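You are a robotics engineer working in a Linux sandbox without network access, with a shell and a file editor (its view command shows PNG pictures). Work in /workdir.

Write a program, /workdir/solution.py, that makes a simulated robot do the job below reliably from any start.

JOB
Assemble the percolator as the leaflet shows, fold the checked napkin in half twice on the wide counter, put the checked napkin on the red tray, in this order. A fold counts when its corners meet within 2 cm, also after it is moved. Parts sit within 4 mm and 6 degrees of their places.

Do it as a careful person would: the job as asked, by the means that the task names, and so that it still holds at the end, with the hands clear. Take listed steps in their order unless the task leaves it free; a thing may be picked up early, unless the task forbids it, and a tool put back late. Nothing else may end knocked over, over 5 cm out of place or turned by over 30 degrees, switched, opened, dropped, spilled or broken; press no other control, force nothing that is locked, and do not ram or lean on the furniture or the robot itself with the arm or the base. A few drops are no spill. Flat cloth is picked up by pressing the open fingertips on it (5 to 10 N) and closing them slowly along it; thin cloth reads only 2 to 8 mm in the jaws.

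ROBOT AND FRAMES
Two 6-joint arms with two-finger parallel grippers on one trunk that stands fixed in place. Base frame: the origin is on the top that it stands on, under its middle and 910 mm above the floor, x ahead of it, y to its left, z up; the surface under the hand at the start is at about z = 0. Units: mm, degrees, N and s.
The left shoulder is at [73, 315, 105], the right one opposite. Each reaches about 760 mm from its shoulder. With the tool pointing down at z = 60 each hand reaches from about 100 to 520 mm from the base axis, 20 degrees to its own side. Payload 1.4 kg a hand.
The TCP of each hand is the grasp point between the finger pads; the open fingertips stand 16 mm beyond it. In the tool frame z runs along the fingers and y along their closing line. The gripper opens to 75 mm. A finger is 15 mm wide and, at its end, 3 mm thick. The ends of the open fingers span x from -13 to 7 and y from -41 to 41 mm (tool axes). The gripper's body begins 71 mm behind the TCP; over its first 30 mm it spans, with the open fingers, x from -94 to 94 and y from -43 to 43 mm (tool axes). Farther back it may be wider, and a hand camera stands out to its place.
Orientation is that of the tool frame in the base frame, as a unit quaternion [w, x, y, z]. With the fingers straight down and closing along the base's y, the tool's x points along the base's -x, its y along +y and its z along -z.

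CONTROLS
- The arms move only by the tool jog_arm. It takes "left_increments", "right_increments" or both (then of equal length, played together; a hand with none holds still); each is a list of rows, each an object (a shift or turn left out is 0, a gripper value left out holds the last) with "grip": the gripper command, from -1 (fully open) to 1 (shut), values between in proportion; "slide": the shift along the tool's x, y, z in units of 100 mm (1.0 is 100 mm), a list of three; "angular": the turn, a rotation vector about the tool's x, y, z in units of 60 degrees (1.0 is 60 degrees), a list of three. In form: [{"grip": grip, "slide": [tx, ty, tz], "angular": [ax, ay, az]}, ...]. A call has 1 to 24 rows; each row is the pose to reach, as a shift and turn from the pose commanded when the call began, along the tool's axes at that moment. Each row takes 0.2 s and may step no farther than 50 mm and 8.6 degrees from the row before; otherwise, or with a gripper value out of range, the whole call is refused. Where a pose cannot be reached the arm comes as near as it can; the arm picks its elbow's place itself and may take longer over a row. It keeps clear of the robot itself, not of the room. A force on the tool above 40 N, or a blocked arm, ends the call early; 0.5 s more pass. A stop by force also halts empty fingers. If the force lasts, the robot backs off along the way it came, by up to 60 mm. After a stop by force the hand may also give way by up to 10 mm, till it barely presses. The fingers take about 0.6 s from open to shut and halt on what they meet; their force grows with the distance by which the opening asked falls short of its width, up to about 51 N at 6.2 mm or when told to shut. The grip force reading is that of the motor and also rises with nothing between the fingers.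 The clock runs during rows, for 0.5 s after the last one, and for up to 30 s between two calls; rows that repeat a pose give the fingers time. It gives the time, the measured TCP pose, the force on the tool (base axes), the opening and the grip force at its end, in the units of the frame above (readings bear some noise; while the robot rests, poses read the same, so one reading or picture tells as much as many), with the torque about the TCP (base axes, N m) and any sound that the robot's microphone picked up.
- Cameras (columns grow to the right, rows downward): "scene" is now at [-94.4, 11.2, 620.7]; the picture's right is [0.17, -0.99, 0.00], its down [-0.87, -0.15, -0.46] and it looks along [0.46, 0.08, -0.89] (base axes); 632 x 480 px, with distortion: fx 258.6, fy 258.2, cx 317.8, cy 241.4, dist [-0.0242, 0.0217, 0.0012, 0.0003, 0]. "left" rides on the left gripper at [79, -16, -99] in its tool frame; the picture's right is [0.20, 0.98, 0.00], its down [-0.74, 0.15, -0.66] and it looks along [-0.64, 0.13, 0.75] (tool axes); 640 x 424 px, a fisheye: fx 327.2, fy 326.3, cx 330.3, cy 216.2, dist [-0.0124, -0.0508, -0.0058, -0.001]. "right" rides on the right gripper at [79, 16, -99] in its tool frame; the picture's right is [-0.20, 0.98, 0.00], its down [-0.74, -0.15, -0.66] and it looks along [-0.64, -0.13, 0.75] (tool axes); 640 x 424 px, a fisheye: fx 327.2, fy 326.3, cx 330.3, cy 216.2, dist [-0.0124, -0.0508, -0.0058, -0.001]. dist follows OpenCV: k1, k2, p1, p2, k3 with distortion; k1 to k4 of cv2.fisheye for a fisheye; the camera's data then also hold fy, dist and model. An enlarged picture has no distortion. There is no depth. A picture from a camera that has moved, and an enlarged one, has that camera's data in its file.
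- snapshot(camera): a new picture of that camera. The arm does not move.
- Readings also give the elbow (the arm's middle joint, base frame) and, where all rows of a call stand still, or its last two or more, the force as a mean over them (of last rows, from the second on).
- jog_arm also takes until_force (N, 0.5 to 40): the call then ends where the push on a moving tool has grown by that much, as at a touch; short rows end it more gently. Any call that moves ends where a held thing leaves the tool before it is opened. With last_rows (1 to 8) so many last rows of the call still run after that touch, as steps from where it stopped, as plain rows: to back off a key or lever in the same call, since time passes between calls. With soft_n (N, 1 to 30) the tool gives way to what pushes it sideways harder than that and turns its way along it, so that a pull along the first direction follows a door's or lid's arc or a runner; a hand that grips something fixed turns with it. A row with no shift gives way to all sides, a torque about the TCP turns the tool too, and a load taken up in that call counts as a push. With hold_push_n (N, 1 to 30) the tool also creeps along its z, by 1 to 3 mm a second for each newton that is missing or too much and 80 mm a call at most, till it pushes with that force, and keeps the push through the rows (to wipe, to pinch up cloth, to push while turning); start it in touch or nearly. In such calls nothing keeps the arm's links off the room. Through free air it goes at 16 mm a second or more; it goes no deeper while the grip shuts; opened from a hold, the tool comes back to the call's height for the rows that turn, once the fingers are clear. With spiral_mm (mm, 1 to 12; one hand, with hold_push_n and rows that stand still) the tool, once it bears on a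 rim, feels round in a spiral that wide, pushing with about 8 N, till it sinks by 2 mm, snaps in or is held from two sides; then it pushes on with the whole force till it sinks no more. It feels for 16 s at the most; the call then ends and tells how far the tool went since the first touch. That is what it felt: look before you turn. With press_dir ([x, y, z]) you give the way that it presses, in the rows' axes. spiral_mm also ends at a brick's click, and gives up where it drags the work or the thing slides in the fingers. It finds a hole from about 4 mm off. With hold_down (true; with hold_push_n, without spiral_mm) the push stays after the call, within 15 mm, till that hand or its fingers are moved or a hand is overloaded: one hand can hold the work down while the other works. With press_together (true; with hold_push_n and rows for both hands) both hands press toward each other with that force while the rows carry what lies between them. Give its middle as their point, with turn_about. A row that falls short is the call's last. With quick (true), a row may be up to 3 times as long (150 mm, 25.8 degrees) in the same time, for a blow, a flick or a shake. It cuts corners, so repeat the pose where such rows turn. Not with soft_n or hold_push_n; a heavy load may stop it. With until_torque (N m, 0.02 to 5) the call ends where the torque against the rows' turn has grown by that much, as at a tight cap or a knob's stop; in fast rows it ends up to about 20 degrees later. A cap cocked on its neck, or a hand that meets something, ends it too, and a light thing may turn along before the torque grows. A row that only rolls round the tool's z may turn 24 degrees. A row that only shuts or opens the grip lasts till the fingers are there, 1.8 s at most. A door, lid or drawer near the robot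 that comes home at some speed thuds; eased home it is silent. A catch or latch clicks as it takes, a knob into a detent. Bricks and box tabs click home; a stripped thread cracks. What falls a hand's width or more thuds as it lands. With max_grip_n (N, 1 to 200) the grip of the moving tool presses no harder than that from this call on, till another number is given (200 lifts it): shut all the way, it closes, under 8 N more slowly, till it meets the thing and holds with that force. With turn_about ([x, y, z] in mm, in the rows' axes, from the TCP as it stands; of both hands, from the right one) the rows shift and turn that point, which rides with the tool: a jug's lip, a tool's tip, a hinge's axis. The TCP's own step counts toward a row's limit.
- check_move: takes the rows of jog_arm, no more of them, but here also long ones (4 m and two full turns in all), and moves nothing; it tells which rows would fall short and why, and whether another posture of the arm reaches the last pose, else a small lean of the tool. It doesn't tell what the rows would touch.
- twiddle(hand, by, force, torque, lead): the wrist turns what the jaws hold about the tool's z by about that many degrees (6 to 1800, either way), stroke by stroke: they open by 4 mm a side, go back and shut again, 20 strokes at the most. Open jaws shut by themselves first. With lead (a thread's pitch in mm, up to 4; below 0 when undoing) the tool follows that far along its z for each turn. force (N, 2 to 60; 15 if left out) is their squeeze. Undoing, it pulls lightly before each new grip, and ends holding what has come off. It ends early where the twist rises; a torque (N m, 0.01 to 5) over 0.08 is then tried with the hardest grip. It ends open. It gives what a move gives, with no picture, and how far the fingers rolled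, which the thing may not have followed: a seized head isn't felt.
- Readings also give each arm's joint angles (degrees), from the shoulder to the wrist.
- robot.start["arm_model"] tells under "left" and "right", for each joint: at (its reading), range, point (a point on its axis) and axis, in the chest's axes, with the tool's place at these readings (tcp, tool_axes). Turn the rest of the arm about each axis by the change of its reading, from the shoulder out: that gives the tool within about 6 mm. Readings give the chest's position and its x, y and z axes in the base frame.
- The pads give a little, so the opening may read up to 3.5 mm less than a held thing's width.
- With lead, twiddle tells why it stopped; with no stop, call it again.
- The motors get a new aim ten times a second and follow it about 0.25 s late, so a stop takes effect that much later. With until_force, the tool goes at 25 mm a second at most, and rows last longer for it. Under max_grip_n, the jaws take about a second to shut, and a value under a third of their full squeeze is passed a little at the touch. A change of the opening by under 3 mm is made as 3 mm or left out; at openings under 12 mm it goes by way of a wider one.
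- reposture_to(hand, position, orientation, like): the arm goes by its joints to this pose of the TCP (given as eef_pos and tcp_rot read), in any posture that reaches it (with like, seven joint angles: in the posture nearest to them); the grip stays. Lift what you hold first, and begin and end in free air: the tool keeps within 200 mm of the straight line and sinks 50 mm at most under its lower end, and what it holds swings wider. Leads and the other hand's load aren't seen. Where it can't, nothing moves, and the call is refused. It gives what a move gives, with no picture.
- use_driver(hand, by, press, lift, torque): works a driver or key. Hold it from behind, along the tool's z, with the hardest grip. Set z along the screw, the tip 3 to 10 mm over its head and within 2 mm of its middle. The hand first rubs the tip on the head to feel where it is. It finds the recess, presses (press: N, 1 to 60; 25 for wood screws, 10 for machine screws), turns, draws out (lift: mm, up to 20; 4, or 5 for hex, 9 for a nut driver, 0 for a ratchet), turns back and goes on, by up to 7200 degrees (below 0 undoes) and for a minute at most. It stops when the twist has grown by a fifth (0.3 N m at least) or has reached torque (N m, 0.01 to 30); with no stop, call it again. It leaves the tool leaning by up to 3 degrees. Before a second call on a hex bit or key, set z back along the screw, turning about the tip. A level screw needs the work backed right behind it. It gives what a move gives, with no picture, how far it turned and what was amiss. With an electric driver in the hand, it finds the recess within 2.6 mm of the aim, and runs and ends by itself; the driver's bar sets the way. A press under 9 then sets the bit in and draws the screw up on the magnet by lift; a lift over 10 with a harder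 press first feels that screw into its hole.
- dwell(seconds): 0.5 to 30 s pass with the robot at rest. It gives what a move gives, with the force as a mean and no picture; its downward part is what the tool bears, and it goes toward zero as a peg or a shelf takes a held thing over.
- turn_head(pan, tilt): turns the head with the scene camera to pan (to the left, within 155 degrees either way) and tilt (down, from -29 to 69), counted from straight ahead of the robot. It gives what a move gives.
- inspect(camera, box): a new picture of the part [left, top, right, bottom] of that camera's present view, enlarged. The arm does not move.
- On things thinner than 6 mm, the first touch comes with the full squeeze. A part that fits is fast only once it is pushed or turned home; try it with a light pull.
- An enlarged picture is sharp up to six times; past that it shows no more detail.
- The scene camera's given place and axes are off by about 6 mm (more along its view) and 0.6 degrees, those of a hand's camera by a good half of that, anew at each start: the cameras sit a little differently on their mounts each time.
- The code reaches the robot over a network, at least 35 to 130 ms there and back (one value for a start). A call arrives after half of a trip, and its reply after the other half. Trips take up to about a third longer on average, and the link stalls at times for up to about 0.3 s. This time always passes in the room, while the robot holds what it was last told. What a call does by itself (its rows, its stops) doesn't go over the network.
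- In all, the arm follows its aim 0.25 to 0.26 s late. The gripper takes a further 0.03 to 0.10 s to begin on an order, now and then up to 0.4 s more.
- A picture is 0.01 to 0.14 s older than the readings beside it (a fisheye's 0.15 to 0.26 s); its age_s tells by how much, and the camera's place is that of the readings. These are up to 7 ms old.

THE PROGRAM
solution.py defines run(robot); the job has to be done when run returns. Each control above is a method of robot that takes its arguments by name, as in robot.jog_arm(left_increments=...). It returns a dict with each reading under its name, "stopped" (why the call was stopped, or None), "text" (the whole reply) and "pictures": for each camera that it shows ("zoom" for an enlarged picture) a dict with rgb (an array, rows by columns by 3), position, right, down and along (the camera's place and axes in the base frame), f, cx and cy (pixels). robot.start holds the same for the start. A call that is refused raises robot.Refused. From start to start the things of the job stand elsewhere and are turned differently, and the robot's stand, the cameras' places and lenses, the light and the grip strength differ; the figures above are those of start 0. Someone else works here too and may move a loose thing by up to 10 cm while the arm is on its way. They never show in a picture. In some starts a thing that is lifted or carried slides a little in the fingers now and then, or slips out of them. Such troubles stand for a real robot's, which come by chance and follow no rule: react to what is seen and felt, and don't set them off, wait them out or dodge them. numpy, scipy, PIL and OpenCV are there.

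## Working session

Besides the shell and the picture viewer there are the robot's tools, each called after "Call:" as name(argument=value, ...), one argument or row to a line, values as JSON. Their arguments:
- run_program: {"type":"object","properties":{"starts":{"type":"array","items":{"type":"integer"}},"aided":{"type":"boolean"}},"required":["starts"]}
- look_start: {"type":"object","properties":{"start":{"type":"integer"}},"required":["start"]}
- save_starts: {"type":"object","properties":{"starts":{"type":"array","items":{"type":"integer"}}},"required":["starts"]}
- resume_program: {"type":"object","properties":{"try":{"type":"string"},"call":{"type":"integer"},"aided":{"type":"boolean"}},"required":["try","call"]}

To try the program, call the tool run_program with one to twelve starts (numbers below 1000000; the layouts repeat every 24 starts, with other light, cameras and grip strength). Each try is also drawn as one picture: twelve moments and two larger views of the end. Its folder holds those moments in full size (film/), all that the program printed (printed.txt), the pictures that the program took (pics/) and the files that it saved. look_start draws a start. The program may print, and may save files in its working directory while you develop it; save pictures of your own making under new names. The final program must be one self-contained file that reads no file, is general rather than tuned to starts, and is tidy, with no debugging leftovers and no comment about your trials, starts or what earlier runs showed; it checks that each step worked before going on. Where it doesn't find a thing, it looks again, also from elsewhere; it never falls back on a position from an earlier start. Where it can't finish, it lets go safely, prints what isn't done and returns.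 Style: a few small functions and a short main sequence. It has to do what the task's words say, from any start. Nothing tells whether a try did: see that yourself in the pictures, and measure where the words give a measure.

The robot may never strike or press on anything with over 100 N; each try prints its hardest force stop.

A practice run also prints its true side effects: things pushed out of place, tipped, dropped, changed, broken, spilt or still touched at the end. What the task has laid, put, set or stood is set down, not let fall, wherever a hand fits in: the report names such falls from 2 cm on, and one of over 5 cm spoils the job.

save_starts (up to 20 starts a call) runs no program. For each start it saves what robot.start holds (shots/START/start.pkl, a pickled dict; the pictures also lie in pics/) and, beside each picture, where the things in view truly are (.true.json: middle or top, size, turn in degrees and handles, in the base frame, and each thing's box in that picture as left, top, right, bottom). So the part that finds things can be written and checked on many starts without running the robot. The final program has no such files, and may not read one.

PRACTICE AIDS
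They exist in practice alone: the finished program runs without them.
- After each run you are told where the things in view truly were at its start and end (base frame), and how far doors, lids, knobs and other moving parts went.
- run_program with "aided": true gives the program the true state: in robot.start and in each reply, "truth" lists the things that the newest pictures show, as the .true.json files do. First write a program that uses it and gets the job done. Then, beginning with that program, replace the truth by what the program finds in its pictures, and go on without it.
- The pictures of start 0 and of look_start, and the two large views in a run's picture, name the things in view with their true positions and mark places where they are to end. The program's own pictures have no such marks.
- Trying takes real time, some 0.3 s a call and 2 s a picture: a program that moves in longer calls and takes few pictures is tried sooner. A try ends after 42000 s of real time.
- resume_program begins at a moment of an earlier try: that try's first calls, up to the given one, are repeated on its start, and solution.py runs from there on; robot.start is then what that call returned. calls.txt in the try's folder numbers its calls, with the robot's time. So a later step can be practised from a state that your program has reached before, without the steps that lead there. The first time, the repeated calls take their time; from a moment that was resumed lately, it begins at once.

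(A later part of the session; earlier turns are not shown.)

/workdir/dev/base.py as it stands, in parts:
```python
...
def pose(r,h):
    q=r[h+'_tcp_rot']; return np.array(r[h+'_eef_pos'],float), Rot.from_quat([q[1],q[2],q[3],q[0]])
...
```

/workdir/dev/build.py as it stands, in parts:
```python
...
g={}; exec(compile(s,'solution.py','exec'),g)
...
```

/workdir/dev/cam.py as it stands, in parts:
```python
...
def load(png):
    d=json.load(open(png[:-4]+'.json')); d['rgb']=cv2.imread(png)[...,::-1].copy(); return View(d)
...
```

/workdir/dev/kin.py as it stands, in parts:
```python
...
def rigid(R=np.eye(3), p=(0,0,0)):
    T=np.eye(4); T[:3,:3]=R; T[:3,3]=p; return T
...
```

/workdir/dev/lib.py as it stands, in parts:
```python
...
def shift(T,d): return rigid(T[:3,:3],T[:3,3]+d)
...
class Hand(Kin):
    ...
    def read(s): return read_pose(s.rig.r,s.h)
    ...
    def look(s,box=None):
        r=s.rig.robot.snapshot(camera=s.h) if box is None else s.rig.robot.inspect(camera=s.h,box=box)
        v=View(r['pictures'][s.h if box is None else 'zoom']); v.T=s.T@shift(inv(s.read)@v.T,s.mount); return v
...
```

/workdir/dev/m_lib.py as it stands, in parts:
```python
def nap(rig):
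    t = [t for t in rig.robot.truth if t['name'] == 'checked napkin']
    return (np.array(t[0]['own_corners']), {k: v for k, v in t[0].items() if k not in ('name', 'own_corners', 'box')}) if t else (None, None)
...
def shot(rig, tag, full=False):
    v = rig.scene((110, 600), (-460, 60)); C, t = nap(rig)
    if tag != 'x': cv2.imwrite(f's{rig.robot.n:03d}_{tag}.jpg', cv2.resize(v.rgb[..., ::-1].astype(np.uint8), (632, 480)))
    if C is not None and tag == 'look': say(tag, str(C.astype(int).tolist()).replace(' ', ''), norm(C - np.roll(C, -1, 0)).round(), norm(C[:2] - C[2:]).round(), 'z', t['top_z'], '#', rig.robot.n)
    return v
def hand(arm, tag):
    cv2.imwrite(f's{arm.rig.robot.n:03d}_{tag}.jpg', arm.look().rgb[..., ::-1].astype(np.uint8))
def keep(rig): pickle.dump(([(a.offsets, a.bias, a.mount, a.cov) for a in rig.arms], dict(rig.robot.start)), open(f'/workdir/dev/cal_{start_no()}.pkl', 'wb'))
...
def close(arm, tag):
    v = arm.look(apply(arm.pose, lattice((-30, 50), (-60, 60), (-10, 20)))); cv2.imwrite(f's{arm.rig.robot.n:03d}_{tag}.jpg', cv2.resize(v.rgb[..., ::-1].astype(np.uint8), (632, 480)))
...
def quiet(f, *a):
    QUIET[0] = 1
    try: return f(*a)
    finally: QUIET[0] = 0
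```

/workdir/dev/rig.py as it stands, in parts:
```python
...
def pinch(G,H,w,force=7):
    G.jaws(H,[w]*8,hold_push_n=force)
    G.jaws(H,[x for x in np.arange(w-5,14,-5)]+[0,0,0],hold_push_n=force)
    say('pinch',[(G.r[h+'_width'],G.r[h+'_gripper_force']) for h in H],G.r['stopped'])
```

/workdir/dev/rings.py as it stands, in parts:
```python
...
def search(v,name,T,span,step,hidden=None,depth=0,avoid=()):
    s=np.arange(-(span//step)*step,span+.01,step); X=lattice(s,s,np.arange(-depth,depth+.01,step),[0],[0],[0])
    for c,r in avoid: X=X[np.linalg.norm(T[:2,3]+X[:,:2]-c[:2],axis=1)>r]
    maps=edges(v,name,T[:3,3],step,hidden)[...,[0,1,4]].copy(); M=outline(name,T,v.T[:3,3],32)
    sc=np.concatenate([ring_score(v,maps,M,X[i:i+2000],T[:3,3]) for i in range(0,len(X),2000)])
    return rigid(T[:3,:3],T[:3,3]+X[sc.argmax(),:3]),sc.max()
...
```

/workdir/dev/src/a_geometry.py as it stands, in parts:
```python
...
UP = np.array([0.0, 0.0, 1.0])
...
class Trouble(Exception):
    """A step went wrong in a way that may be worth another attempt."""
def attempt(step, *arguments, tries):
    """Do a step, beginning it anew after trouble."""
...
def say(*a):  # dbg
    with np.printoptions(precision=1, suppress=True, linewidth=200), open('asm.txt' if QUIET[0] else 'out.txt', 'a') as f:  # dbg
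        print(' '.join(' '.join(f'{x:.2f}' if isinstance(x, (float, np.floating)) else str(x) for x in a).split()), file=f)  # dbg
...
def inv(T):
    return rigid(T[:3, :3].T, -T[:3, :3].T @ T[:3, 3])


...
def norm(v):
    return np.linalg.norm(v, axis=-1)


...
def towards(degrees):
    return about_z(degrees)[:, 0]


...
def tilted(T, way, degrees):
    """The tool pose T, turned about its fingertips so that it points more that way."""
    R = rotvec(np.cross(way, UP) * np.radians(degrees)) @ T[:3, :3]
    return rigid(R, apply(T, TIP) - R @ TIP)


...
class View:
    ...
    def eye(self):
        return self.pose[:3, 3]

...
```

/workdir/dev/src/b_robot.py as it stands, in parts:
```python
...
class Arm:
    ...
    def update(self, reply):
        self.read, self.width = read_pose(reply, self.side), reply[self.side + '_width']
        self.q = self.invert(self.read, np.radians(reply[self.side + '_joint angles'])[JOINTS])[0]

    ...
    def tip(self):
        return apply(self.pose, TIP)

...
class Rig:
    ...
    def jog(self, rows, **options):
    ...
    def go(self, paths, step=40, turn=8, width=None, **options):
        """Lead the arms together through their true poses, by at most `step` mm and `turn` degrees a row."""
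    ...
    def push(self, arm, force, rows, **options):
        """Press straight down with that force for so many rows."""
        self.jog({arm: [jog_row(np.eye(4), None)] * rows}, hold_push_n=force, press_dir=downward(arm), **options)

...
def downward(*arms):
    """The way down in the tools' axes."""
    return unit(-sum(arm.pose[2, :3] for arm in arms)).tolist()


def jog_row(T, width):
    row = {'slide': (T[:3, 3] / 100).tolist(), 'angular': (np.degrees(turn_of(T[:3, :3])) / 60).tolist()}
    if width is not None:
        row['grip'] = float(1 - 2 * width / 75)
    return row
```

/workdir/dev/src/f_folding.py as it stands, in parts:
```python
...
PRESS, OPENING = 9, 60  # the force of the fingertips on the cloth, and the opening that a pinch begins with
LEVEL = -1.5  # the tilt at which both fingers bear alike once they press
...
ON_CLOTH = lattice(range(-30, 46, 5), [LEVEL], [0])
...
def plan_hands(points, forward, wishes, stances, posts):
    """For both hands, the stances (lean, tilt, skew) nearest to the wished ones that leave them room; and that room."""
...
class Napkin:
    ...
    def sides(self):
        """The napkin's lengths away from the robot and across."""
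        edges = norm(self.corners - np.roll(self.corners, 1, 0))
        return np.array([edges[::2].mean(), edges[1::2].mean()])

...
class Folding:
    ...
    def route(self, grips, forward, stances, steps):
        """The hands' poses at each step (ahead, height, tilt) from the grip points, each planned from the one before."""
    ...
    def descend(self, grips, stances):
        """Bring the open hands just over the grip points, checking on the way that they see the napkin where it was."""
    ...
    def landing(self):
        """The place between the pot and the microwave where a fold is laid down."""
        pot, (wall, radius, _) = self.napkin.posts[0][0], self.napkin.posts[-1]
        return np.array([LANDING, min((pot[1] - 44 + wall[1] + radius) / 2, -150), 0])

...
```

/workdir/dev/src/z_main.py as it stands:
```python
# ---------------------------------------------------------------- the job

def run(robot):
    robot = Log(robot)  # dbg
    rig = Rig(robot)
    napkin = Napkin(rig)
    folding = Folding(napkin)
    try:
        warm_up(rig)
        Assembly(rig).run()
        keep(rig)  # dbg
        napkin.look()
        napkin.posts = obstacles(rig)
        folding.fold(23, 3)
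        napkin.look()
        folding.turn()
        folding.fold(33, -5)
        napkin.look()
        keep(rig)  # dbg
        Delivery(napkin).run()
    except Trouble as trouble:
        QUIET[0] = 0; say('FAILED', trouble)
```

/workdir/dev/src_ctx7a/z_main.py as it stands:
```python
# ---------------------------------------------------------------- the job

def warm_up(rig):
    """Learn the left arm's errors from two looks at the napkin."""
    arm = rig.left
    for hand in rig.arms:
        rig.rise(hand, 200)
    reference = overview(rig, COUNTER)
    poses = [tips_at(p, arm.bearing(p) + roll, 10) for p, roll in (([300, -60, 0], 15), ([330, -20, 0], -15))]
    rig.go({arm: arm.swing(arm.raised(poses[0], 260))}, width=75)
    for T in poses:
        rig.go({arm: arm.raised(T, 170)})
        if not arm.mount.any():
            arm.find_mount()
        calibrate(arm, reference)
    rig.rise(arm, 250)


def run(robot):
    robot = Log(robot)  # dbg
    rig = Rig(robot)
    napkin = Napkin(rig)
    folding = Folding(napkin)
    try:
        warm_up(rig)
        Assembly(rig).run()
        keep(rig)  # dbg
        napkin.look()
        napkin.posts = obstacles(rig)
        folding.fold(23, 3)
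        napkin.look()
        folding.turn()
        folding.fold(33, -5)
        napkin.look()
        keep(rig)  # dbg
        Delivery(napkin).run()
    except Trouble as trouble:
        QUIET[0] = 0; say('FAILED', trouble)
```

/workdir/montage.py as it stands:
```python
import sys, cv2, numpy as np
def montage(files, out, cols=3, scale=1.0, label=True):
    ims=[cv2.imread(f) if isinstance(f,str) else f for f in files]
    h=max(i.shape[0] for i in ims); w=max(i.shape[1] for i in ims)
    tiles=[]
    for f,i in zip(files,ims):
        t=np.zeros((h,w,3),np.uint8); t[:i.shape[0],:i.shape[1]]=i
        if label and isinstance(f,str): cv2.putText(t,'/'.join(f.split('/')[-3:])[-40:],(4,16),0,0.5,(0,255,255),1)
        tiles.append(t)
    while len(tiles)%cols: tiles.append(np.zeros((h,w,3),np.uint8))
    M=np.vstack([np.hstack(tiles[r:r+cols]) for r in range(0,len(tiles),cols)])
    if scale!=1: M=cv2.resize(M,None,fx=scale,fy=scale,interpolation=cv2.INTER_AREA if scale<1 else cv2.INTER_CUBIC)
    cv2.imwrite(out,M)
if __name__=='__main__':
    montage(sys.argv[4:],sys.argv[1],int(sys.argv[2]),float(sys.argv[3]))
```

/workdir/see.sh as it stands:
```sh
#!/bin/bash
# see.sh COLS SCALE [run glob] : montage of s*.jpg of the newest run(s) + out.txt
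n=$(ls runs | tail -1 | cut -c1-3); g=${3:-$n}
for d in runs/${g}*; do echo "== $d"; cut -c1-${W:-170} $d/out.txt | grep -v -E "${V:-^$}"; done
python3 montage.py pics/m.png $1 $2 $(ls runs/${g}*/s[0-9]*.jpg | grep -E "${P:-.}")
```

View /workdir/pics/m.png

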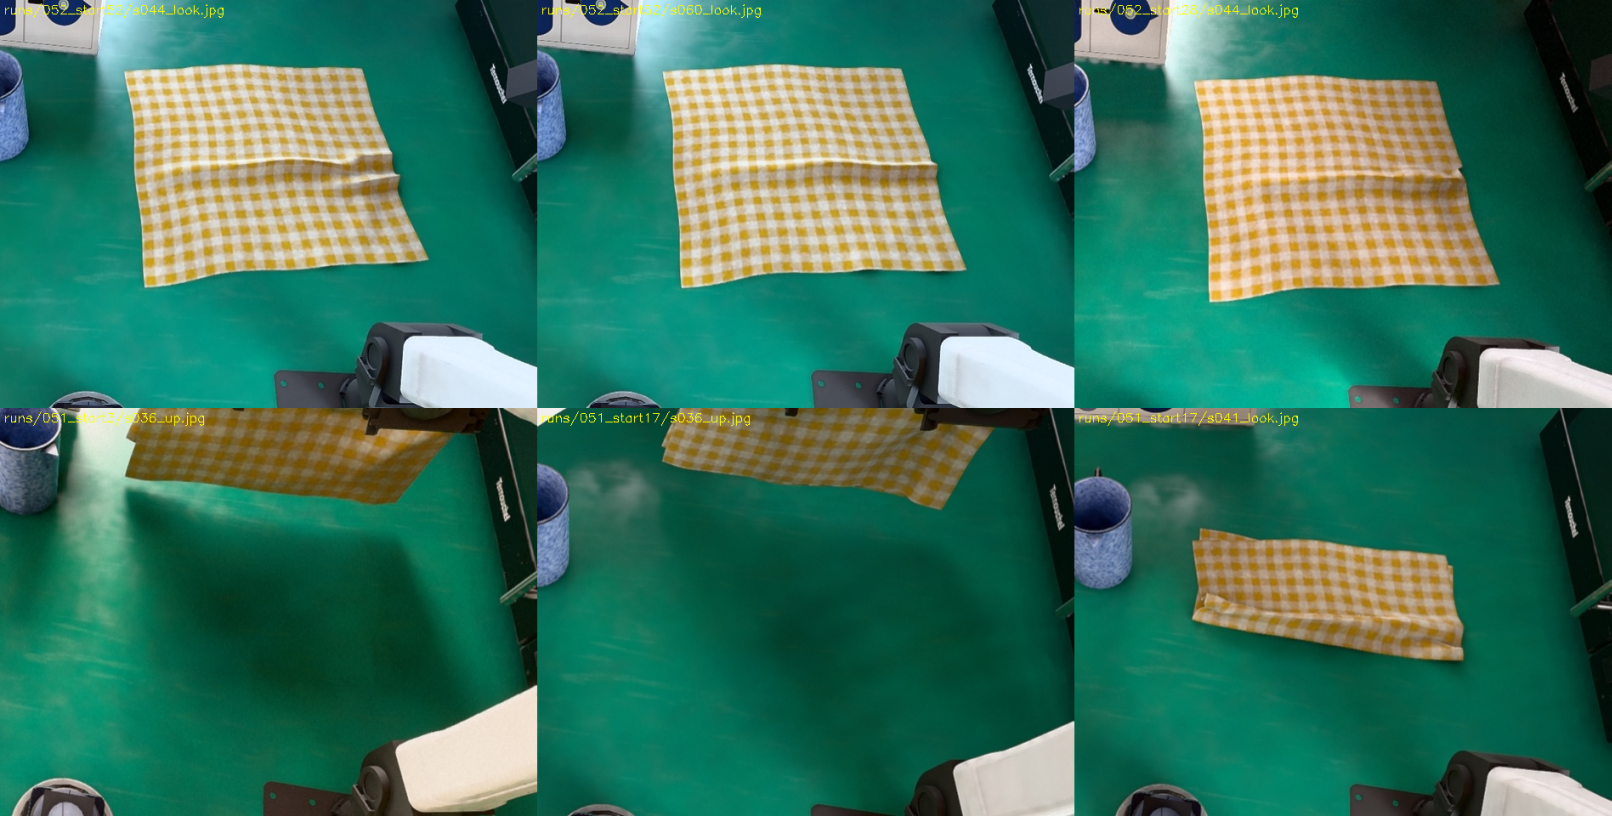

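```bash
cd /workdir; nproc; free -g | head -2; cat dev/m_k1.py; cat dev/build.py; python3 -c "
import json,glob
f=sorted(glob.glob('shots/0/pics/*scene*.true.json'))[0]
d=json.load(open(f)); d=d if isinstance(d,list) else list(d.values())[0]
print([t for t in d if 'napkin' in t['name'] or 'tray' in t['name']])"; python3 - <<'E'
import re
t=open('/workdir/layouts.txt').read().split('--- ')[1:]
for b in t:
    n=b.split()[0]; g=lambda k: re.search(k+r' \[([-\d.]+), ([-\d.]+).*?\] (?:\[.*?\]|None) ([-\d.]+|None)',b).groups()
    print(n,*[','.join(x.replace('.0','') for x in g(k) if x!='None') for k in ('percolator','red tray','checked napkin')],g('microwave door')[1][:-2],end=' | ')
E
```

```text
2
               total        used        free      shared  buff/cache   available
Mem:               3           0           3           0           0           3
IN_AIR = lattice(range(-30, 51, 10), range(-45, 51, 15), [0])
class Corner(Folding):
    def roll(self, arms, way, opening):
        widths = (opening, opening, *range(opening - 4, 12, -4), 0, 0, 0)
        rows = {arm: [jog_row(inv(arm.pose) @ shift(arm.pose, way * (opening - max(w, 8)) / 2), w) for w in widths] for arm in arms}
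        try:
            self.rig.jog(rows, hold_push_n=PRESS, press_dir=downward(*arms))
        except Trouble:
            self.rig.jog({arm: [jog_row(np.eye(4), 0)] * 3 for arm in arms})
    def fold(self, sign, A, B, opening, extra=0, pull=True):
        global OPENING
        OPENING = opening
        rig, napkin = self.rig, self.napkin
        nl, nr, fr, fl = napkin.corners; forward = napkin.forward; way = forward * sign; left = np.cross(UP, forward)
        src, dst = ((nl, nr), (fl, fr))[::sign]
        pins = {arm: c + way * A - left * arm.sign * B for arm, c in zip(rig.arms, src)}
        ends = {arm: c - way * (A - extra) - left * arm.sign * B for arm, c in zip(rig.arms, dst)}
        grips = {arm: p - way * opening / 2 for arm, p in pins.items()}
        stances, room = plan_hands(grips, forward, dict.fromkeys(grips, (0, LEVEL, 0)), ON_CLOTH, napkin.posts)
        say('stances', *stances.values(), room)
        low = self.descend(grips, stances)
        for arm in grips: rig.push(arm, PRESS, 5, hold_down=True)
        self.roll(list(grips), way, opening)
        [close(a, 'p') for a in grips]; shot(rig, 'x'); say('pinch', *[a.width for a in grips], 'feed', ((nap(rig)[0] - napkin.C) @ way).round(), 'tip', *[(a.tip - pins[a]) @ way for a in grips])
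        half = np.mean([norm(ends[a] - pins[a]) for a in grips]) / 2
        paths = {arm: [] for arm in grips}
        for s, z, tilt in ((.1, .25, 0), (.5, .55, 0), (1, .85, 0), (1.4, .72, -20), (1.75, .45, -35), (1.95, .22, -45), (2, .1, -45)):
            points = {arm: pins[arm] + (ends[arm] - pins[arm]) * s / 2 + UP * z * half for arm in grips}
            stances, room = plan_hands(points, forward, {arm: (stances[arm][0], tilt * sign, 0) for arm in grips}, IN_AIR, napkin.posts)
            for arm in grips: paths[arm].append(slanted(arm, points[arm], forward, *stances[arm]))
        say('land', *stances.values(), room)
        rig.go({a: p[:3] for a, p in paths.items()}, step=15); shot(rig, 'up')
        rig.go({a: p[3:] for a, p in paths.items()}, step=15); rig.settle({a: p[-1] for a, p in paths.items()}, 3); [close(a, 'q') for a in grips]
        shot(rig, 'x'); say('held', ((nap(rig)[0] - napkin.C) @ way).round(), nap(rig)[0][:, 2])
        rig.go({a: [shift(p[-1], way * 8), shift(p[-1], way * 16 + UP * 3)] for a, p in paths.items()}, width=40, step=5)
        rig.go({a: [a.raised(shift(p[-1], way * 30), 50), a.raised(shift(p[-1], way * 30), 160)] for a, p in paths.items()}, step=15)

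def setup(robot):
    global LID
    rig = Rig(Log(robot)); warm_up(rig); napkin = Napkin(rig); napkin.look()
    LID, keepit = POT, LID; napkin.posts = obstacles(rig); LID = keepit
    return rig, napkin
def run(robot):
    rig, napkin = setup(robot)
    try:
        Corner(napkin).fold(*[(1, 58, 25, 50), (-1, 58, 25, 50), (1, 68, 25, 60), (-1, 48, 25, 40)][variant()])
        napkin.look(); keep(rig)
    except Trouble as t: say('FAILED', t)
import sys,glob,re
final='--final' in sys.argv; extra=[a for a in sys.argv[1:] if a.endswith('.py')]
files=sorted(glob.glob('/workdir/dev/src/[a-y]_*.py'))+([] if final else ['/workdir/dev/m_lib.py'])+(extra or ['/workdir/dev/src/z_main.py'])
s=''.join(open(f).read() for f in files)
if final: s=''.join(l for l in s.splitlines(True) if not l.rstrip().endswith('# dbg'))
open('/workdir/solution.py','w').write(s); compile(s,'solution.py','exec'); print(len(s.splitlines()),'lines')

import dis,builtins,types
g={}; exec(compile(s,'solution.py','exec'),g)
def walk(c):
    for i in dis.get_instructions(c):
        if i.opname=='LOAD_GLOBAL' and i.argval not in g and not hasattr(builtins,i.argval): print('UNDEFINED',i.argval,c.co_name); globals()['bad']=1
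    for k in c.co_consts:
        if isinstance(k,types.CodeType): walk(k)
bad=0; walk(compile(s,'solution.py','exec')); sys.exit(bad)
0 365,108,176 307,360,122 422,-206 -493 | 1 271,50,-2 324,306,3 390,-229 -543 | 2 431,58,157 316,294,179 412,-269 -543 | 3 441,120,-131 339,412,-178 392,-166 -493 | 4 410,139,-155 344,381,-88 375,-202 -543 | 5 386,98,-168 333,397,86 353,-197 -493 | 6 397,113,34 347,410,101 400,-146 -493 | 7 326,106,-173 345,328,-81 375,-177 -493 | 8 333,38,175 309,294,173 330,-194 -543 | 9 412,113,174 301,355,104 390,-178 -493 | 10 355,202,6 259,432,176 373,-142 -443 | 11 404,77,5 330,393,-113 370,-179 -493 | 12 433,56,-111 302,297,-7 359,-247 -593 | 13 338,90,171 324,351,-78 426,-171 -493 | 14 438,12,94 454,257,14 421,-301 -593 | 15 431,76,178 292,380,-166 406,-187 -493 | 16 419,35,-173 346,261,-82 323,-234 -593 | 17 354,130,-171 347,333,-91 415,-180 -493 | 18 439,66,9 297,299,-161 376,-256 -543 | 19 388,103,166 357,337,-82 341,-131 -493 | 20 371,115,-5 388,350,-95 362,-205 -493 | 21 325,61,-16 342,292,-103 341,-267 -593 | 22 402,104,-158 322,367,35 356,-162 -493 | 23 350,80,179 320,348,170 400,-146 -493 | 24 365,108,176 307,360,122 422,-206 -493 | 25 271,50,-2 324,306,3 390,-229 -543 | 48 365,108,176 307,360,122 422,-206 -493 | Traceback (most recent call last):
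  File "<string>", line 5, in <module>
    print([t for t in d if 'napkin' in t['name'] or 'tray' in t['name']])
                      ^
TypeError: 'float' object is not iterable
```

```bash
cd /workdir; cat > dev/m_k4.py <<'E'
def mis(rig, tag):
    shot(rig, tag); C = nap(rig)[0]; return str((C[[2, 3]] - C[[1, 0]]).round().astype(int).tolist()).replace(' ', '')
class Logged(Folding):
    def fold(self, inset, ahead, stretch):
        rig, napkin = self.rig, self.napkin
        grips, forward, hang = self.grips(inset, ahead), napkin.forward, napkin.sides[0] / 2 - OPENING / 2 + 10
        stances, room = plan_hands(grips, forward, dict.fromkeys(grips, (0, LEVEL, 0)), ON_CLOTH, napkin.posts)
        low = self.descend(grips, stances); C = napkin.C; arms = rig.arms[::-1]
        self.pinch(low)
        [close(a, 'p') for a in grips]; shot(rig, 'x'); say('feed', ((nap(rig)[0] - C) @ forward).round(), 'tips', *[round((a.tip - grips[a]) @ forward) for a in arms])
        apart = {arm: np.cross(UP, forward) * arm.sign * stretch / 2 for arm in grips}
        grips = {arm: p + apart[arm] for arm, p in grips.items()}
        attempt(lambda: rig.go({arm: shift(T, UP * 35 + apart[arm]) for arm, T in low.items()}, step=15), tries=3)
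        rig.go(self.route(grips, forward, stances, [(0, 70, 0), (0, 110, 10), (0, hang + 20, 30)]), step=15)
        half = norm(np.subtract(*grips.values())) / 2
        ends = {arm: self.landing() + [0, arm.sign * half, 0] for arm in grips}
        way = [(hang + 45, hang + 20, 30), (hang + 5, hang - 12, 30), (hang - 35, hang - 40, 30), (10, 20, 45), (0, 13, 45)]
        paths = self.route(ends, towards(0), dict.fromkeys(grips, (0,)), way)
        rig.go({arm: path[0] for arm, path in paths.items()}, step=15)
        say('hang', mis(rig, 'x'), *[a.width for a in arms]); [hand(a, 'h') for a in grips]
        rig.go({arm: path[1:] for arm, path in paths.items()}, step=15)
        say('laid', mis(rig, 'x')); [close(a, 'q') for a in grips]
        rig.jog({arm: [jog_row(np.eye(4), arm.width + 16)] * 2 for arm in grips})
        back = {arm: arm.pose @ rigid(p=(0, 0, -40)) for arm in grips}
        rig.go({arm: [T, shift(T, [40, 0, 120])] for arm, T in back.items()}, step=20)
def run(robot):
    global OPENING
    rig, napkin = quiet(setup, robot); OPENING = 42
    try:
        Logged(napkin).fold(16, 0, 8); napkin.look(); keep(rig)
    except Trouble as t: say('FAILED', t)
E
python3 dev/build.py dev/m_k4.py
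```

```text
1370 lines
```

Call:
run_program(
  starts=[3,17,29,42],
  aided=true,
)

```text
start 3: the program ran to its end; ended at 63 s after 44 calls; force stops 0; side effects: gingham napkin is still touched; picture: runs/053_start3/film.png
truly, at the start (base frame, mm): percolator middle [441.0, 120.0, 58.0], turned -131.0 degrees; pump stem middle [281.0, 349.0, 56.0], turned -178.0 degrees; coil spring middle [343.0, 408.0, 12.0], turned -178.0 degrees; coffee strainer middle [407.0, 349.0, 22.0], turned -178.0 degrees; spreader disc middle [402.0, 480.0, 10.0], turned -178.0 degrees; percolator lid middle [278.0, 467.0, 24.0], turned -178.0 degrees; checked napkin middle [392.0, -166.0, 0.0], its own corners [[164.0, -63.0, 1.0], [288.0, -384.0, 1.0], [609.0, -266.0, 1.0], [486.0, 54.0, 1.0]], 100% lying open; wide counter top [400.0, 70.0, 0.0], turned -90.0 degrees; red tray top [339.0, 412.0, 4.0], turned -178.0 degrees; red tray middle [339.0, 412.0, 6.0], turned -178.0 degrees; microwave door middle [481.0, -493.0, 144.0], turned to 0.0 degrees (shut 0.0, open 100.0); microwave time dial middle [236.0, -468.0, 149.0], turned to 0.0 degrees (shut 0.0, open 330.0); microwave stop button middle [258.0, -477.0, 47.0], slid to -0.0 (shut 0.0, open 2.0); microwave start button middle [214.0, -477.0, 47.0], slid to -0.0 (shut 0.0, open 2.0); orange t-shirt middle [195.0, 794.0, 2.0], its own corners (two of the hem, then the upper outer ends) [[362.0, 1025.0, 2.0], [29.0, 1025.0, 2.0], [-57.0, 679.0, 3.0], [447.0, 679.0, 3.0]], the middle of its top edge [195.0, 591.0, 2.0], 100% lying open; microwave turntable middle [472.0, -663.0, 49.0], turned to 0.0 degrees (shut 0.0, open 90.0)
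truly, at the end (base frame, mm): percolator middle [441.0, 120.0, 58.0], turned -131.0 degrees; pump stem middle [281.0, 349.0, 56.0], turned -178.0 degrees; coil spring middle [343.0, 408.0, 12.0], turned -178.0 degrees; coffee strainer middle [407.0, 349.0, 22.0], turned -178.0 degrees; spreader disc middle [402.0, 480.0, 10.0], turned -178.0 degrees; percolator lid middle [278.0, 467.0, 24.0], turned -178.0 degrees; checked napkin middle [391.0, -174.0, 1.0], its own corners [[165.0, -88.0, 1.0], [321.0, -390.0, 1.0], [595.0, -273.0, 1.0], [466.0, 46.0, 1.0]], 96% lying open; wide counter top [400.0, 70.0, 0.0], turned -90.0 degrees; red tray top [339.0, 412.0, 4.0], turned -178.0 degrees; microwave door middle [481.0, -493.0, 144.0], turned to 0.0 degrees (shut 0.0, open 100.0); microwave stop button middle [258.0, -477.0, 47.0], slid to -0.0 (shut 0.0, open 2.0); microwave start button middle [214.0, -477.0, 47.0], slid to -0.0 (shut 0.0, open 2.0); microwave time dial middle [236.0, -468.0, 149.0], turned to 0.0 degrees (shut 0.0, open 330.0); microwave turntable middle [472.0, -663.0, 49.0], turned to 0.0 degrees (shut 0.0, open 90.0)
truly, parts that move: microwave door turns from 0 (shut) to 100 (open) degrees: 0 at the start, 0 to 0 on the way, 0 at the end; microwave time dial turns from 0 (shut) to 330 (open) degrees: 0 at the start, 0 to 0 on the way, 0 at the end; microwave stop button slides from 0 (shut) to 2 (open) mm: -0 at the start, -0 to -0 on the way, -0 at the end; microwave start button slides from 0 (shut) to 2 (open) mm: -0 at the start, -0 to -0 on the way, -0 at the end; microwave turntable turns from 0 (shut) to 90 (open) degrees: 0 at the start, 0 to 0 on the way, 0 at the end

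start 17: the program ran to its end; ended at 66 s after 46 calls; force stops 0; side effects: none; picture: runs/053_start17/film.png
truly, at the start (base frame, mm): percolator middle [354.0, 130.0, 58.0], turned -171.0 degrees; pump stem middle [406.0, 272.0, 56.0], turned -91.0 degrees; coil spring middle [351.0, 337.0, 12.0], turned -91.0 degrees; coffee strainer middle [414.0, 398.0, 22.0], turned -91.0 degrees; spreader disc middle [282.0, 400.0, 10.0], turned -91.0 degrees; percolator lid middle [288.0, 276.0, 24.0], turned -91.0 degrees; checked napkin middle [415.0, -180.0, 0.0], its own corners [[209.0, -39.0, 1.0], [275.0, -375.0, 1.0], [612.0, -316.0, 1.0], [545.0, 21.0, 1.0]], 100% lying open; wide counter top [400.0, 70.0, 0.0], turned -90.0 degrees; red tray top [347.0, 333.0, 4.0], turned -91.0 degrees; red tray middle [347.0, 333.0, 6.0], turned -91.0 degrees; microwave door middle [481.0, -493.0, 144.0], turned to 0.0 degrees (shut 0.0, open 100.0); microwave time dial middle [236.0, -468.0, 149.0], turned to 0.0 degrees (shut 0.0, open 330.0); microwave stop button middle [258.0, -477.0, 47.0], slid to -0.0 (shut 0.0, open 2.0); microwave start button middle [214.0, -477.0, 47.0], slid to -0.0 (shut 0.0, open 2.0); percolator leaflet middle [708.0, 161.0, 133.0], turned -84.0 degrees; microwave turntable middle [472.0, -663.0, 49.0], turned to 0.0 degrees (shut 0.0, open 90.0)
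truly, at the end (base frame, mm): percolator middle [354.0, 130.0, 58.0], turned -171.0 degrees; pump stem middle [406.0, 272.0, 56.0], turned -91.0 degrees; coil spring middle [351.0, 337.0, 12.0], turned -91.0 degrees; coffee strainer middle [414.0, 398.0, 22.0], turned -91.0 degrees; spreader disc middle [282.0, 400.0, 10.0], turned -91.0 degrees; percolator lid middle [288.0, 276.0, 24.0], turned -91.0 degrees; checked napkin middle [349.0, -176.0, 3.0], its own corners [[397.0, 12.0, 1.0], [435.0, -330.0, 1.0], [435.0, -348.0, 1.0], [438.0, -7.0, 1.0]], 54% lying open; wide counter top [400.0, 70.0, 0.0], turned -90.0 degrees; red tray top [347.0, 333.0, 4.0], turned -91.0 degrees; microwave time dial middle [236.0, -468.0, 149.0], turned to 0.0 degrees (shut 0.0, open 330.0); microwave door middle [481.0, -493.0, 144.0], turned to 0.0 degrees (shut 0.0, open 100.0); red tray middle [347.0, 333.0, 6.0], turned -91.0 degrees; microwave stop button middle [258.0, -477.0, 47.0], slid to -0.0 (shut 0.0, open 2.0); microwave start button middle [214.0, -477.0, 47.0], slid to -0.0 (shut 0.0, open 2.0); glass dish middle [425.0, -678.0, 296.0], turned 180.0 degrees
truly, parts that move: microwave door turns from 0 (shut) to 100 (open) degrees: 0 at the start, 0 to 0 on the way, 0 at the end; microwave time dial turns from 0 (shut) to 330 (open) degrees: 0 at the start, 0 to 0 on the way, 0 at the end; microwave stop button slides from 0 (shut) to 2 (open) mm: -0 at the start, -0 to -0 on the way, -0 at the end; microwave start button slides from 0 (shut) to 2 (open) mm: -0 at the start, -0 to -0 on the way, -0 at the end; microwave turntable turns from 0 (shut) to 90 (open) degrees: 0 at the start, 0 to 0 on the way, 0 at the end; toaster cancel button slides from 0 (shut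) to 2 (open) mm: -0 at the start, -0 to -0 on the way, -0 at the end

start 29: the program ran to its end; ended at 68 s after 46 calls; force stops 0; side effects: none; picture: runs/053_start29/film.png
truly, at the start (base frame, mm): percolator middle [386.0, 98.0, 58.0], turned -168.0 degrees; pump stem middle [278.0, 461.0, 56.0], turned 86.0 degrees; coil spring middle [329.0, 393.0, 12.0], turned 86.0 degrees; coffee strainer middle [263.0, 336.0, 22.0], turned 86.0 degrees; spreader disc middle [394.0, 326.0, 10.0], turned 86.0 degrees; percolator lid middle [395.0, 450.0, 24.0], turned 86.0 degrees; checked napkin middle [353.0, -197.0, 0.0], its own corners [[136.0, -73.0, 1.0], [228.0, -403.0, 1.0], [560.0, -318.0, 1.0], [468.0, 12.0, 1.0]], 100% lying open; wide counter top [400.0, 70.0, 0.0], turned -90.0 degrees; red tray top [333.0, 397.0, 4.0], turned 86.0 degrees; red tray middle [333.0, 397.0, 6.0], turned 86.0 degrees; microwave door middle [481.0, -493.0, 144.0], turned to 0.0 degrees (shut 0.0, open 100.0); microwave time dial middle [236.0, -468.0, 149.0], turned to 0.0 degrees (shut 0.0, open 330.0); microwave stop button middle [258.0, -477.0, 47.0], slid to -0.0 (shut 0.0, open 2.0); orange t-shirt middle [195.0, 794.0, 2.0], its own corners (two of the hem, then the upper outer ends) [[362.0, 1025.0, 2.0], [29.0, 1025.0, 2.0], [-57.0, 679.0, 3.0], [447.0, 679.0, 3.0]], the middle of its top edge [195.0, 591.0, 2.0], 100% lying open; microwave start button middle [214.0, -477.0, 47.0], slid to -0.0 (shut 0.0, open 2.0); microwave turntable middle [472.0, -663.0, 49.0], turned to 0.0 degrees (shut 0.0, open 90.0)
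truly, at the end (base frame, mm): percolator middle [386.0, 98.0, 58.0], turned -168.0 degrees; pump stem middle [278.0, 461.0, 56.0], turned 86.0 degrees; coil spring middle [329.0, 393.0, 12.0], turned 86.0 degrees; coffee strainer middle [263.0, 336.0, 22.0], turned 86.0 degrees; spreader disc middle [394.0, 326.0, 10.0], turned 86.0 degrees; percolator lid middle [395.0, 450.0, 24.0], turned 86.0 degrees; checked napkin middle [348.0, -199.0, 3.0], its own corners [[415.0, -15.0, 1.0], [435.0, -358.0, 1.0], [426.0, -371.0, 2.0], [425.0, -28.0, 2.0]], 52% lying open; wide counter top [400.0, 70.0, 0.0], turned -90.0 degrees; red tray top [333.0, 397.0, 4.0], turned 86.0 degrees; microwave time dial middle [236.0, -468.0, 149.0], turned to 0.0 degrees (shut 0.0, open 330.0); microwave door middle [481.0, -493.0, 144.0], turned to 0.0 degrees (shut 0.0, open 100.0); microwave stop button middle [258.0, -477.0, 47.0], slid to -0.0 (shut 0.0, open 2.0); red tray middle [333.0, 397.0, 6.0], turned 86.0 degrees; microwave start button middle [214.0, -477.0, 47.0], slid to -0.0 (shut 0.0, open 2.0); glass dish middle [425.0, -678.0, 296.0], turned 180.0 degrees
truly, parts that move: microwave door turns from 0 (shut) to 100 (open) degrees: 0 at the start, 0 to 0 on the way, 0 at the end; microwave time dial turns from 0 (shut) to 330 (open) degrees: 0 at the start, 0 to 0 on the way, 0 at the end; microwave stop button slides from 0 (shut) to 2 (open) mm: -0 at the start, -0 to -0 on the way, -0 at the end; microwave start button slides from 0 (shut) to 2 (open) mm: -0 at the start, -0 to -0 on the way, -0 at the end; microwave turntable turns from 0 (shut) to 90 (open) degrees: 0 at the start, 0 to 0 on the way, 0 at the end; toaster cancel button slides from 0 (shut) to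 2 (open) mm: -0 at the start, -0 to -0 on the way, -0 at the end; toaster browning dial turns from 0 (shut) to 250 (open) degrees: 100 at the start, 100 to 100 on the way, 100 at the end

start 42: the program ran to its end; ended at 64 s after 46 calls; force stops 0; side effects: none; picture: runs/053_start42/film.png
truly, at the start (base frame, mm): percolator middle [439.0, 66.0, 58.0], turned 9.0 degrees; pump stem middle [260.0, 223.0, 56.0], turned -161.0 degrees; coil spring middle [303.0, 296.0, 12.0], turned -161.0 degrees; coffee strainer middle [381.0, 257.0, 22.0], turned -161.0 degrees; spreader disc middle [339.0, 382.0, 10.0], turned -161.0 degrees; percolator lid middle [224.0, 335.0, 24.0], turned -161.0 degrees; checked napkin middle [376.0, -256.0, 0.0], its own corners [[175.0, -107.0, 1.0], [229.0, -446.0, 1.0], [568.0, -398.0, 1.0], [513.0, -60.0, 1.0]], 100% lying open; wide counter top [400.0, 20.0, 0.0], turned -90.0 degrees; red tray top [297.0, 299.0, 4.0], turned -161.0 degrees; red tray middle [297.0, 299.0, 6.0], turned -161.0 degrees; microwave door middle [481.0, -543.0, 144.0], turned to 0.0 degrees (shut 0.0, open 100.0); microwave time dial middle [236.0, -518.0, 149.0], turned to 0.0 degrees (shut 0.0, open 330.0); microwave stop button middle [258.0, -527.0, 47.0], slid to -0.0 (shut 0.0, open 2.0); percolator leaflet middle [680.0, 210.0, 133.0], turned -99.0 degrees; microwave start button middle [214.0, -527.0, 47.0], slid to -0.0 (shut 0.0, open 2.0); splint basket middle [630.0, 630.0, 43.0], turned -180.0 degrees
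truly, at the end (base frame, mm): percolator middle [439.0, 66.0, 58.0], turned 9.0 degrees; pump stem middle [260.0, 223.0, 56.0], turned -161.0 degrees; coil spring middle [303.0, 296.0, 12.0], turned -161.0 degrees; coffee strainer middle [381.0, 257.0, 22.0], turned -161.0 degrees; spreader disc middle [339.0, 382.0, 10.0], turned -161.0 degrees; percolator lid middle [224.0, 335.0, 24.0], turned -161.0 degrees; checked napkin middle [337.0, -234.0, 2.0], its own corners [[415.0, -54.0, 1.0], [418.0, -397.0, 1.0], [418.0, -405.0, 2.0], [418.0, -63.0, 2.0]], 52% lying open; wide counter top [400.0, 20.0, 0.0], turned -90.0 degrees; red tray top [297.0, 299.0, 4.0], turned -161.0 degrees; microwave time dial middle [236.0, -518.0, 149.0], turned to 0.0 degrees (shut 0.0, open 330.0); microwave door middle [481.0, -543.0, 144.0], turned to 0.0 degrees (shut 0.0, open 100.0); red tray middle [297.0, 299.0, 6.0], turned -161.0 degrees; microwave stop button middle [258.0, -527.0, 47.0], slid to -0.0 (shut 0.0, open 2.0); microwave start button middle [214.0, -527.0, 47.0], slid to -0.0 (shut 0.0, open 2.0); glass dish middle [425.0, -728.0, 296.0], turned 180.0 degrees
truly, parts that move: microwave door turns from 0 (shut) to 100 (open) degrees: 0 at the start, 0 to 0 on the way, 0 at the end; microwave time dial turns from 0 (shut) to 330 (open) degrees: 0 at the start, 0 to 0 on the way, 0 at the end; microwave stop button slides from 0 (shut) to 2 (open) mm: -0 at the start, -0 to -0 on the way, -0 at the end; microwave start button slides from 0 (shut) to 2 (open) mm: -0 at the start, -0 to -0 on the way, -0 at the end; microwave turntable turns from 0 (shut) to 90 (open) degrees: 0 at the start, 0 to 0 on the way, 0 at the end; toaster cancel button slides from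 0 (shut) to 2 (open) mm: -0 at the start, -0 to -0 on the way, -0 at the end; toaster browning dial turns from 0 (shut) to 250 (open) degrees: 100 at the start, 100 to 100 on the way, 100 at the end
```

```bash
cd /workdir; P='_[phq].jpg|s04._look' W=200 ./see.sh 7 0.42
```

```text
== runs/053_start17
mount right [-3.5 -0.7 -0.3] 0.22
NOTE None ['left hand out of reach, approached as far as the arm can: row 5 (row 5: joint 4 at its end (1 is at the shoulder); short by 12.0 mm and 3.0 degrees)']
pinch 1.60 3.50
feed [ 27. 30. -16. -19.] tips 6 3
hang [[11,-13,11],[19,-18,-14]] 2.00 1.60
laid [[-3,-16,0],[40,-18,0]]
look [ 347. -190.] 3 [162. 343.] gaps 45 18 [[-1,-18],[40,-21]] z 26 # 46
== runs/053_start29
mount right [ 0.8 -1.6 -3.1] 0.40
pinch 1.40 1.70
feed [ 44. 33. -14. -12.] tips 11 6
hang [[14,-10,10],[20,-9,-2]] 1.70 1.40
laid [[-10,-12,1],[10,-13,1]]
look [ 347. -203.] 6 [155. 343.] gaps 16 16 [[-10,-12],[9,-14]] z 17 # 46
== runs/053_start3
mount right [-1. -1.8 3.9] 0.29
pinch 0.00 1.80
pinch 0.00 1.80
pinch 0.00 1.80
FAILED the fingers catch no cloth
== runs/053_start42
mount right [ 1.7 -1.4 -2.8] 0.52
pinch 1.70 1.70
feed [ 29. 32. -13. -18.] tips 10 4
hang [[10,-7,8],[18,-9,6]] 1.70 1.70
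laid [[0,-8,1],[2,-10,1]]
look [ 349. -234.] 3 [162. 344.] gaps 10 8 [[0,-8],[2,-9]] z 17 # 46
```

View /workdir/pics/m.png

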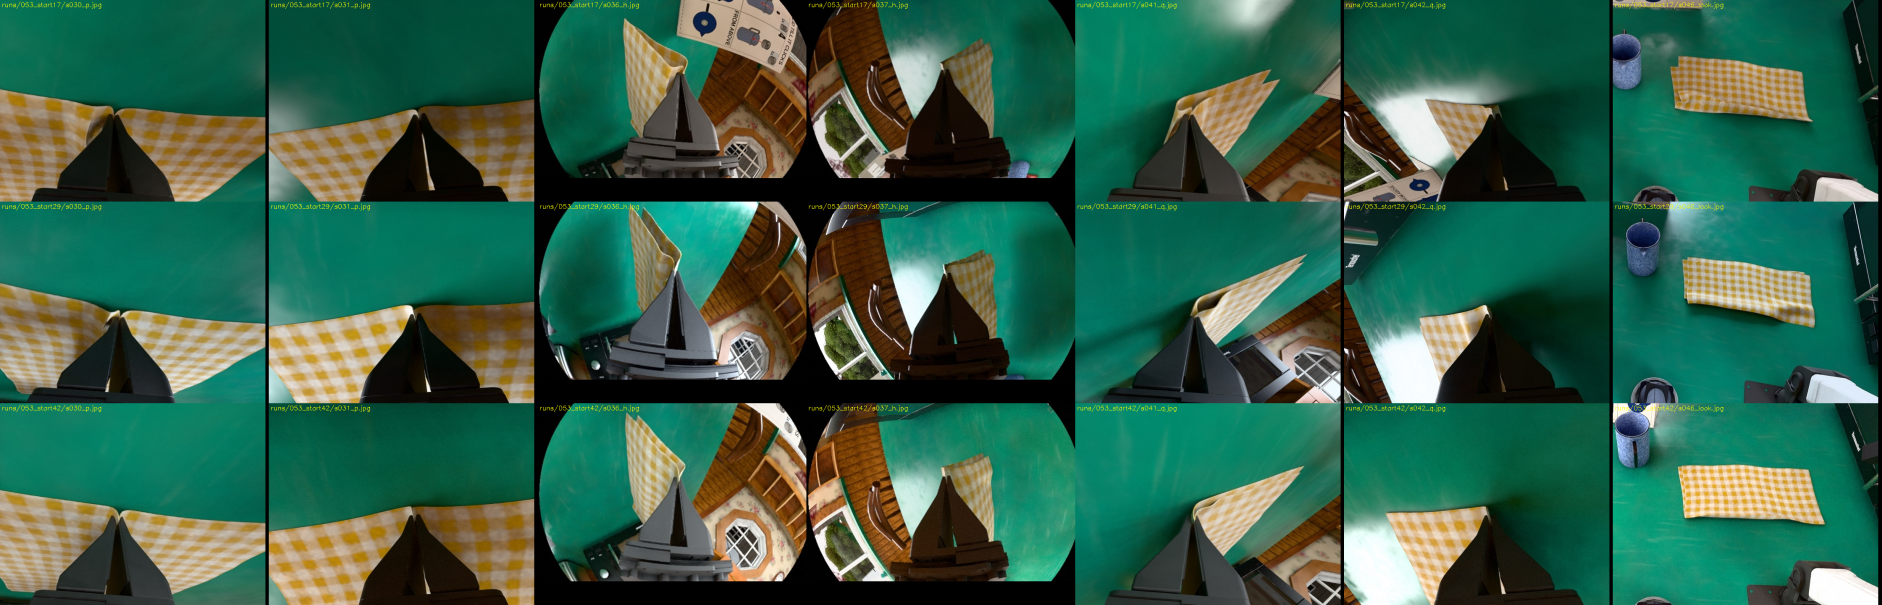

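```bash
cd /workdir
cat > dev/m_k5.py <<'E'
exec(open('/workdir/dev/m_k4.py').read().split('def run')[0])
def tilt_of(arm, f): return np.degrees(arm.pose[2, 1]) * np.sign(arm.pose[:3, 1] @ f)
def rock(arm, f, d, force=PRESS):
    r = arm.rig.robot.jog_arm(**{arm.side + '_increments': [jog_row(inv(arm.pose) @ tilted(arm.pose, f, d), None)] * 2}, hold_push_n=force, press_dir=downward(arm), hold_down=True)
    arm.update(r); return np.array(r[arm.side + '_moment']) @ np.cross(f, UP)
class Two(Logged):
    def pinch(self, low):
        rig, f = self.rig, self.napkin.forward; arms = list(low)
        for arm in low:
            rig.push(arm, PRESS, 8); t0 = tilt_of(arm, f); rock(arm, f, -6); log = []
            for i in range(14): m = rock(arm, f, 1); log.append((tilt_of(arm, f), m * 10))
            log = np.array(log); say(arm.side, t0, log[:, 0]); say(log[:, 1])
            k = np.argmin(log[3:, 0] - log[:-3, 0]) + 1.5
            rock(arm, f, -7); rock(arm, f, -7); rock(arm, f, (k + 1) / 2); rock(arm, f, (k + 1) / 2); say('k', k, tilt_of(arm, f))
        attempt(lambda: rig.jog({arm: [jog_row(np.eye(4), w) for w in (46, 42, 38, 34, 30, 26, 26)] for arm in low}, hold_push_n=PRESS, press_dir=downward(*low)), tries=2)
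        [close(a, 'o') for a in low]; shot(rig, 'x'); say('half', ((nap(rig)[0] - self.napkin.C) @ f).round(), nap(rig)[1]['top_z'], *[a.tip[2] for a in low])
        for arm in low: rig.push(arm, 1, 10)
        z = [a.tip[2] for a in low]
        attempt(lambda: rig.jog({arm: [jog_row(np.eye(4), min(w, arm.width)) for w in (22, 18, 14, 0, 0)] for arm in low}), tries=3)
        say('pinch', *[arm.width for arm in low], 'z', *z)
        if min(a.width for a in low) < 1: raise Trouble('empty')
def run(robot):
    global OPENING
    rig, napkin = quiet(setup, robot); OPENING = 50
    try:
        Two(napkin).fold(16, 0, 8); napkin.look(); keep(rig)
    except Trouble as t: say('FAILED', t)
E
python3 - <<'E'
s=open('/workdir/dev/m_k5.py').read().split('\n',1)[1]
open('/workdir/dev/m_k5.py','w').write(open('/workdir/dev/m_k4.py').read().split('def run')[0]+s)
E
python3 dev/build.py dev/m_k5.py
```

```text
1390 lines
```

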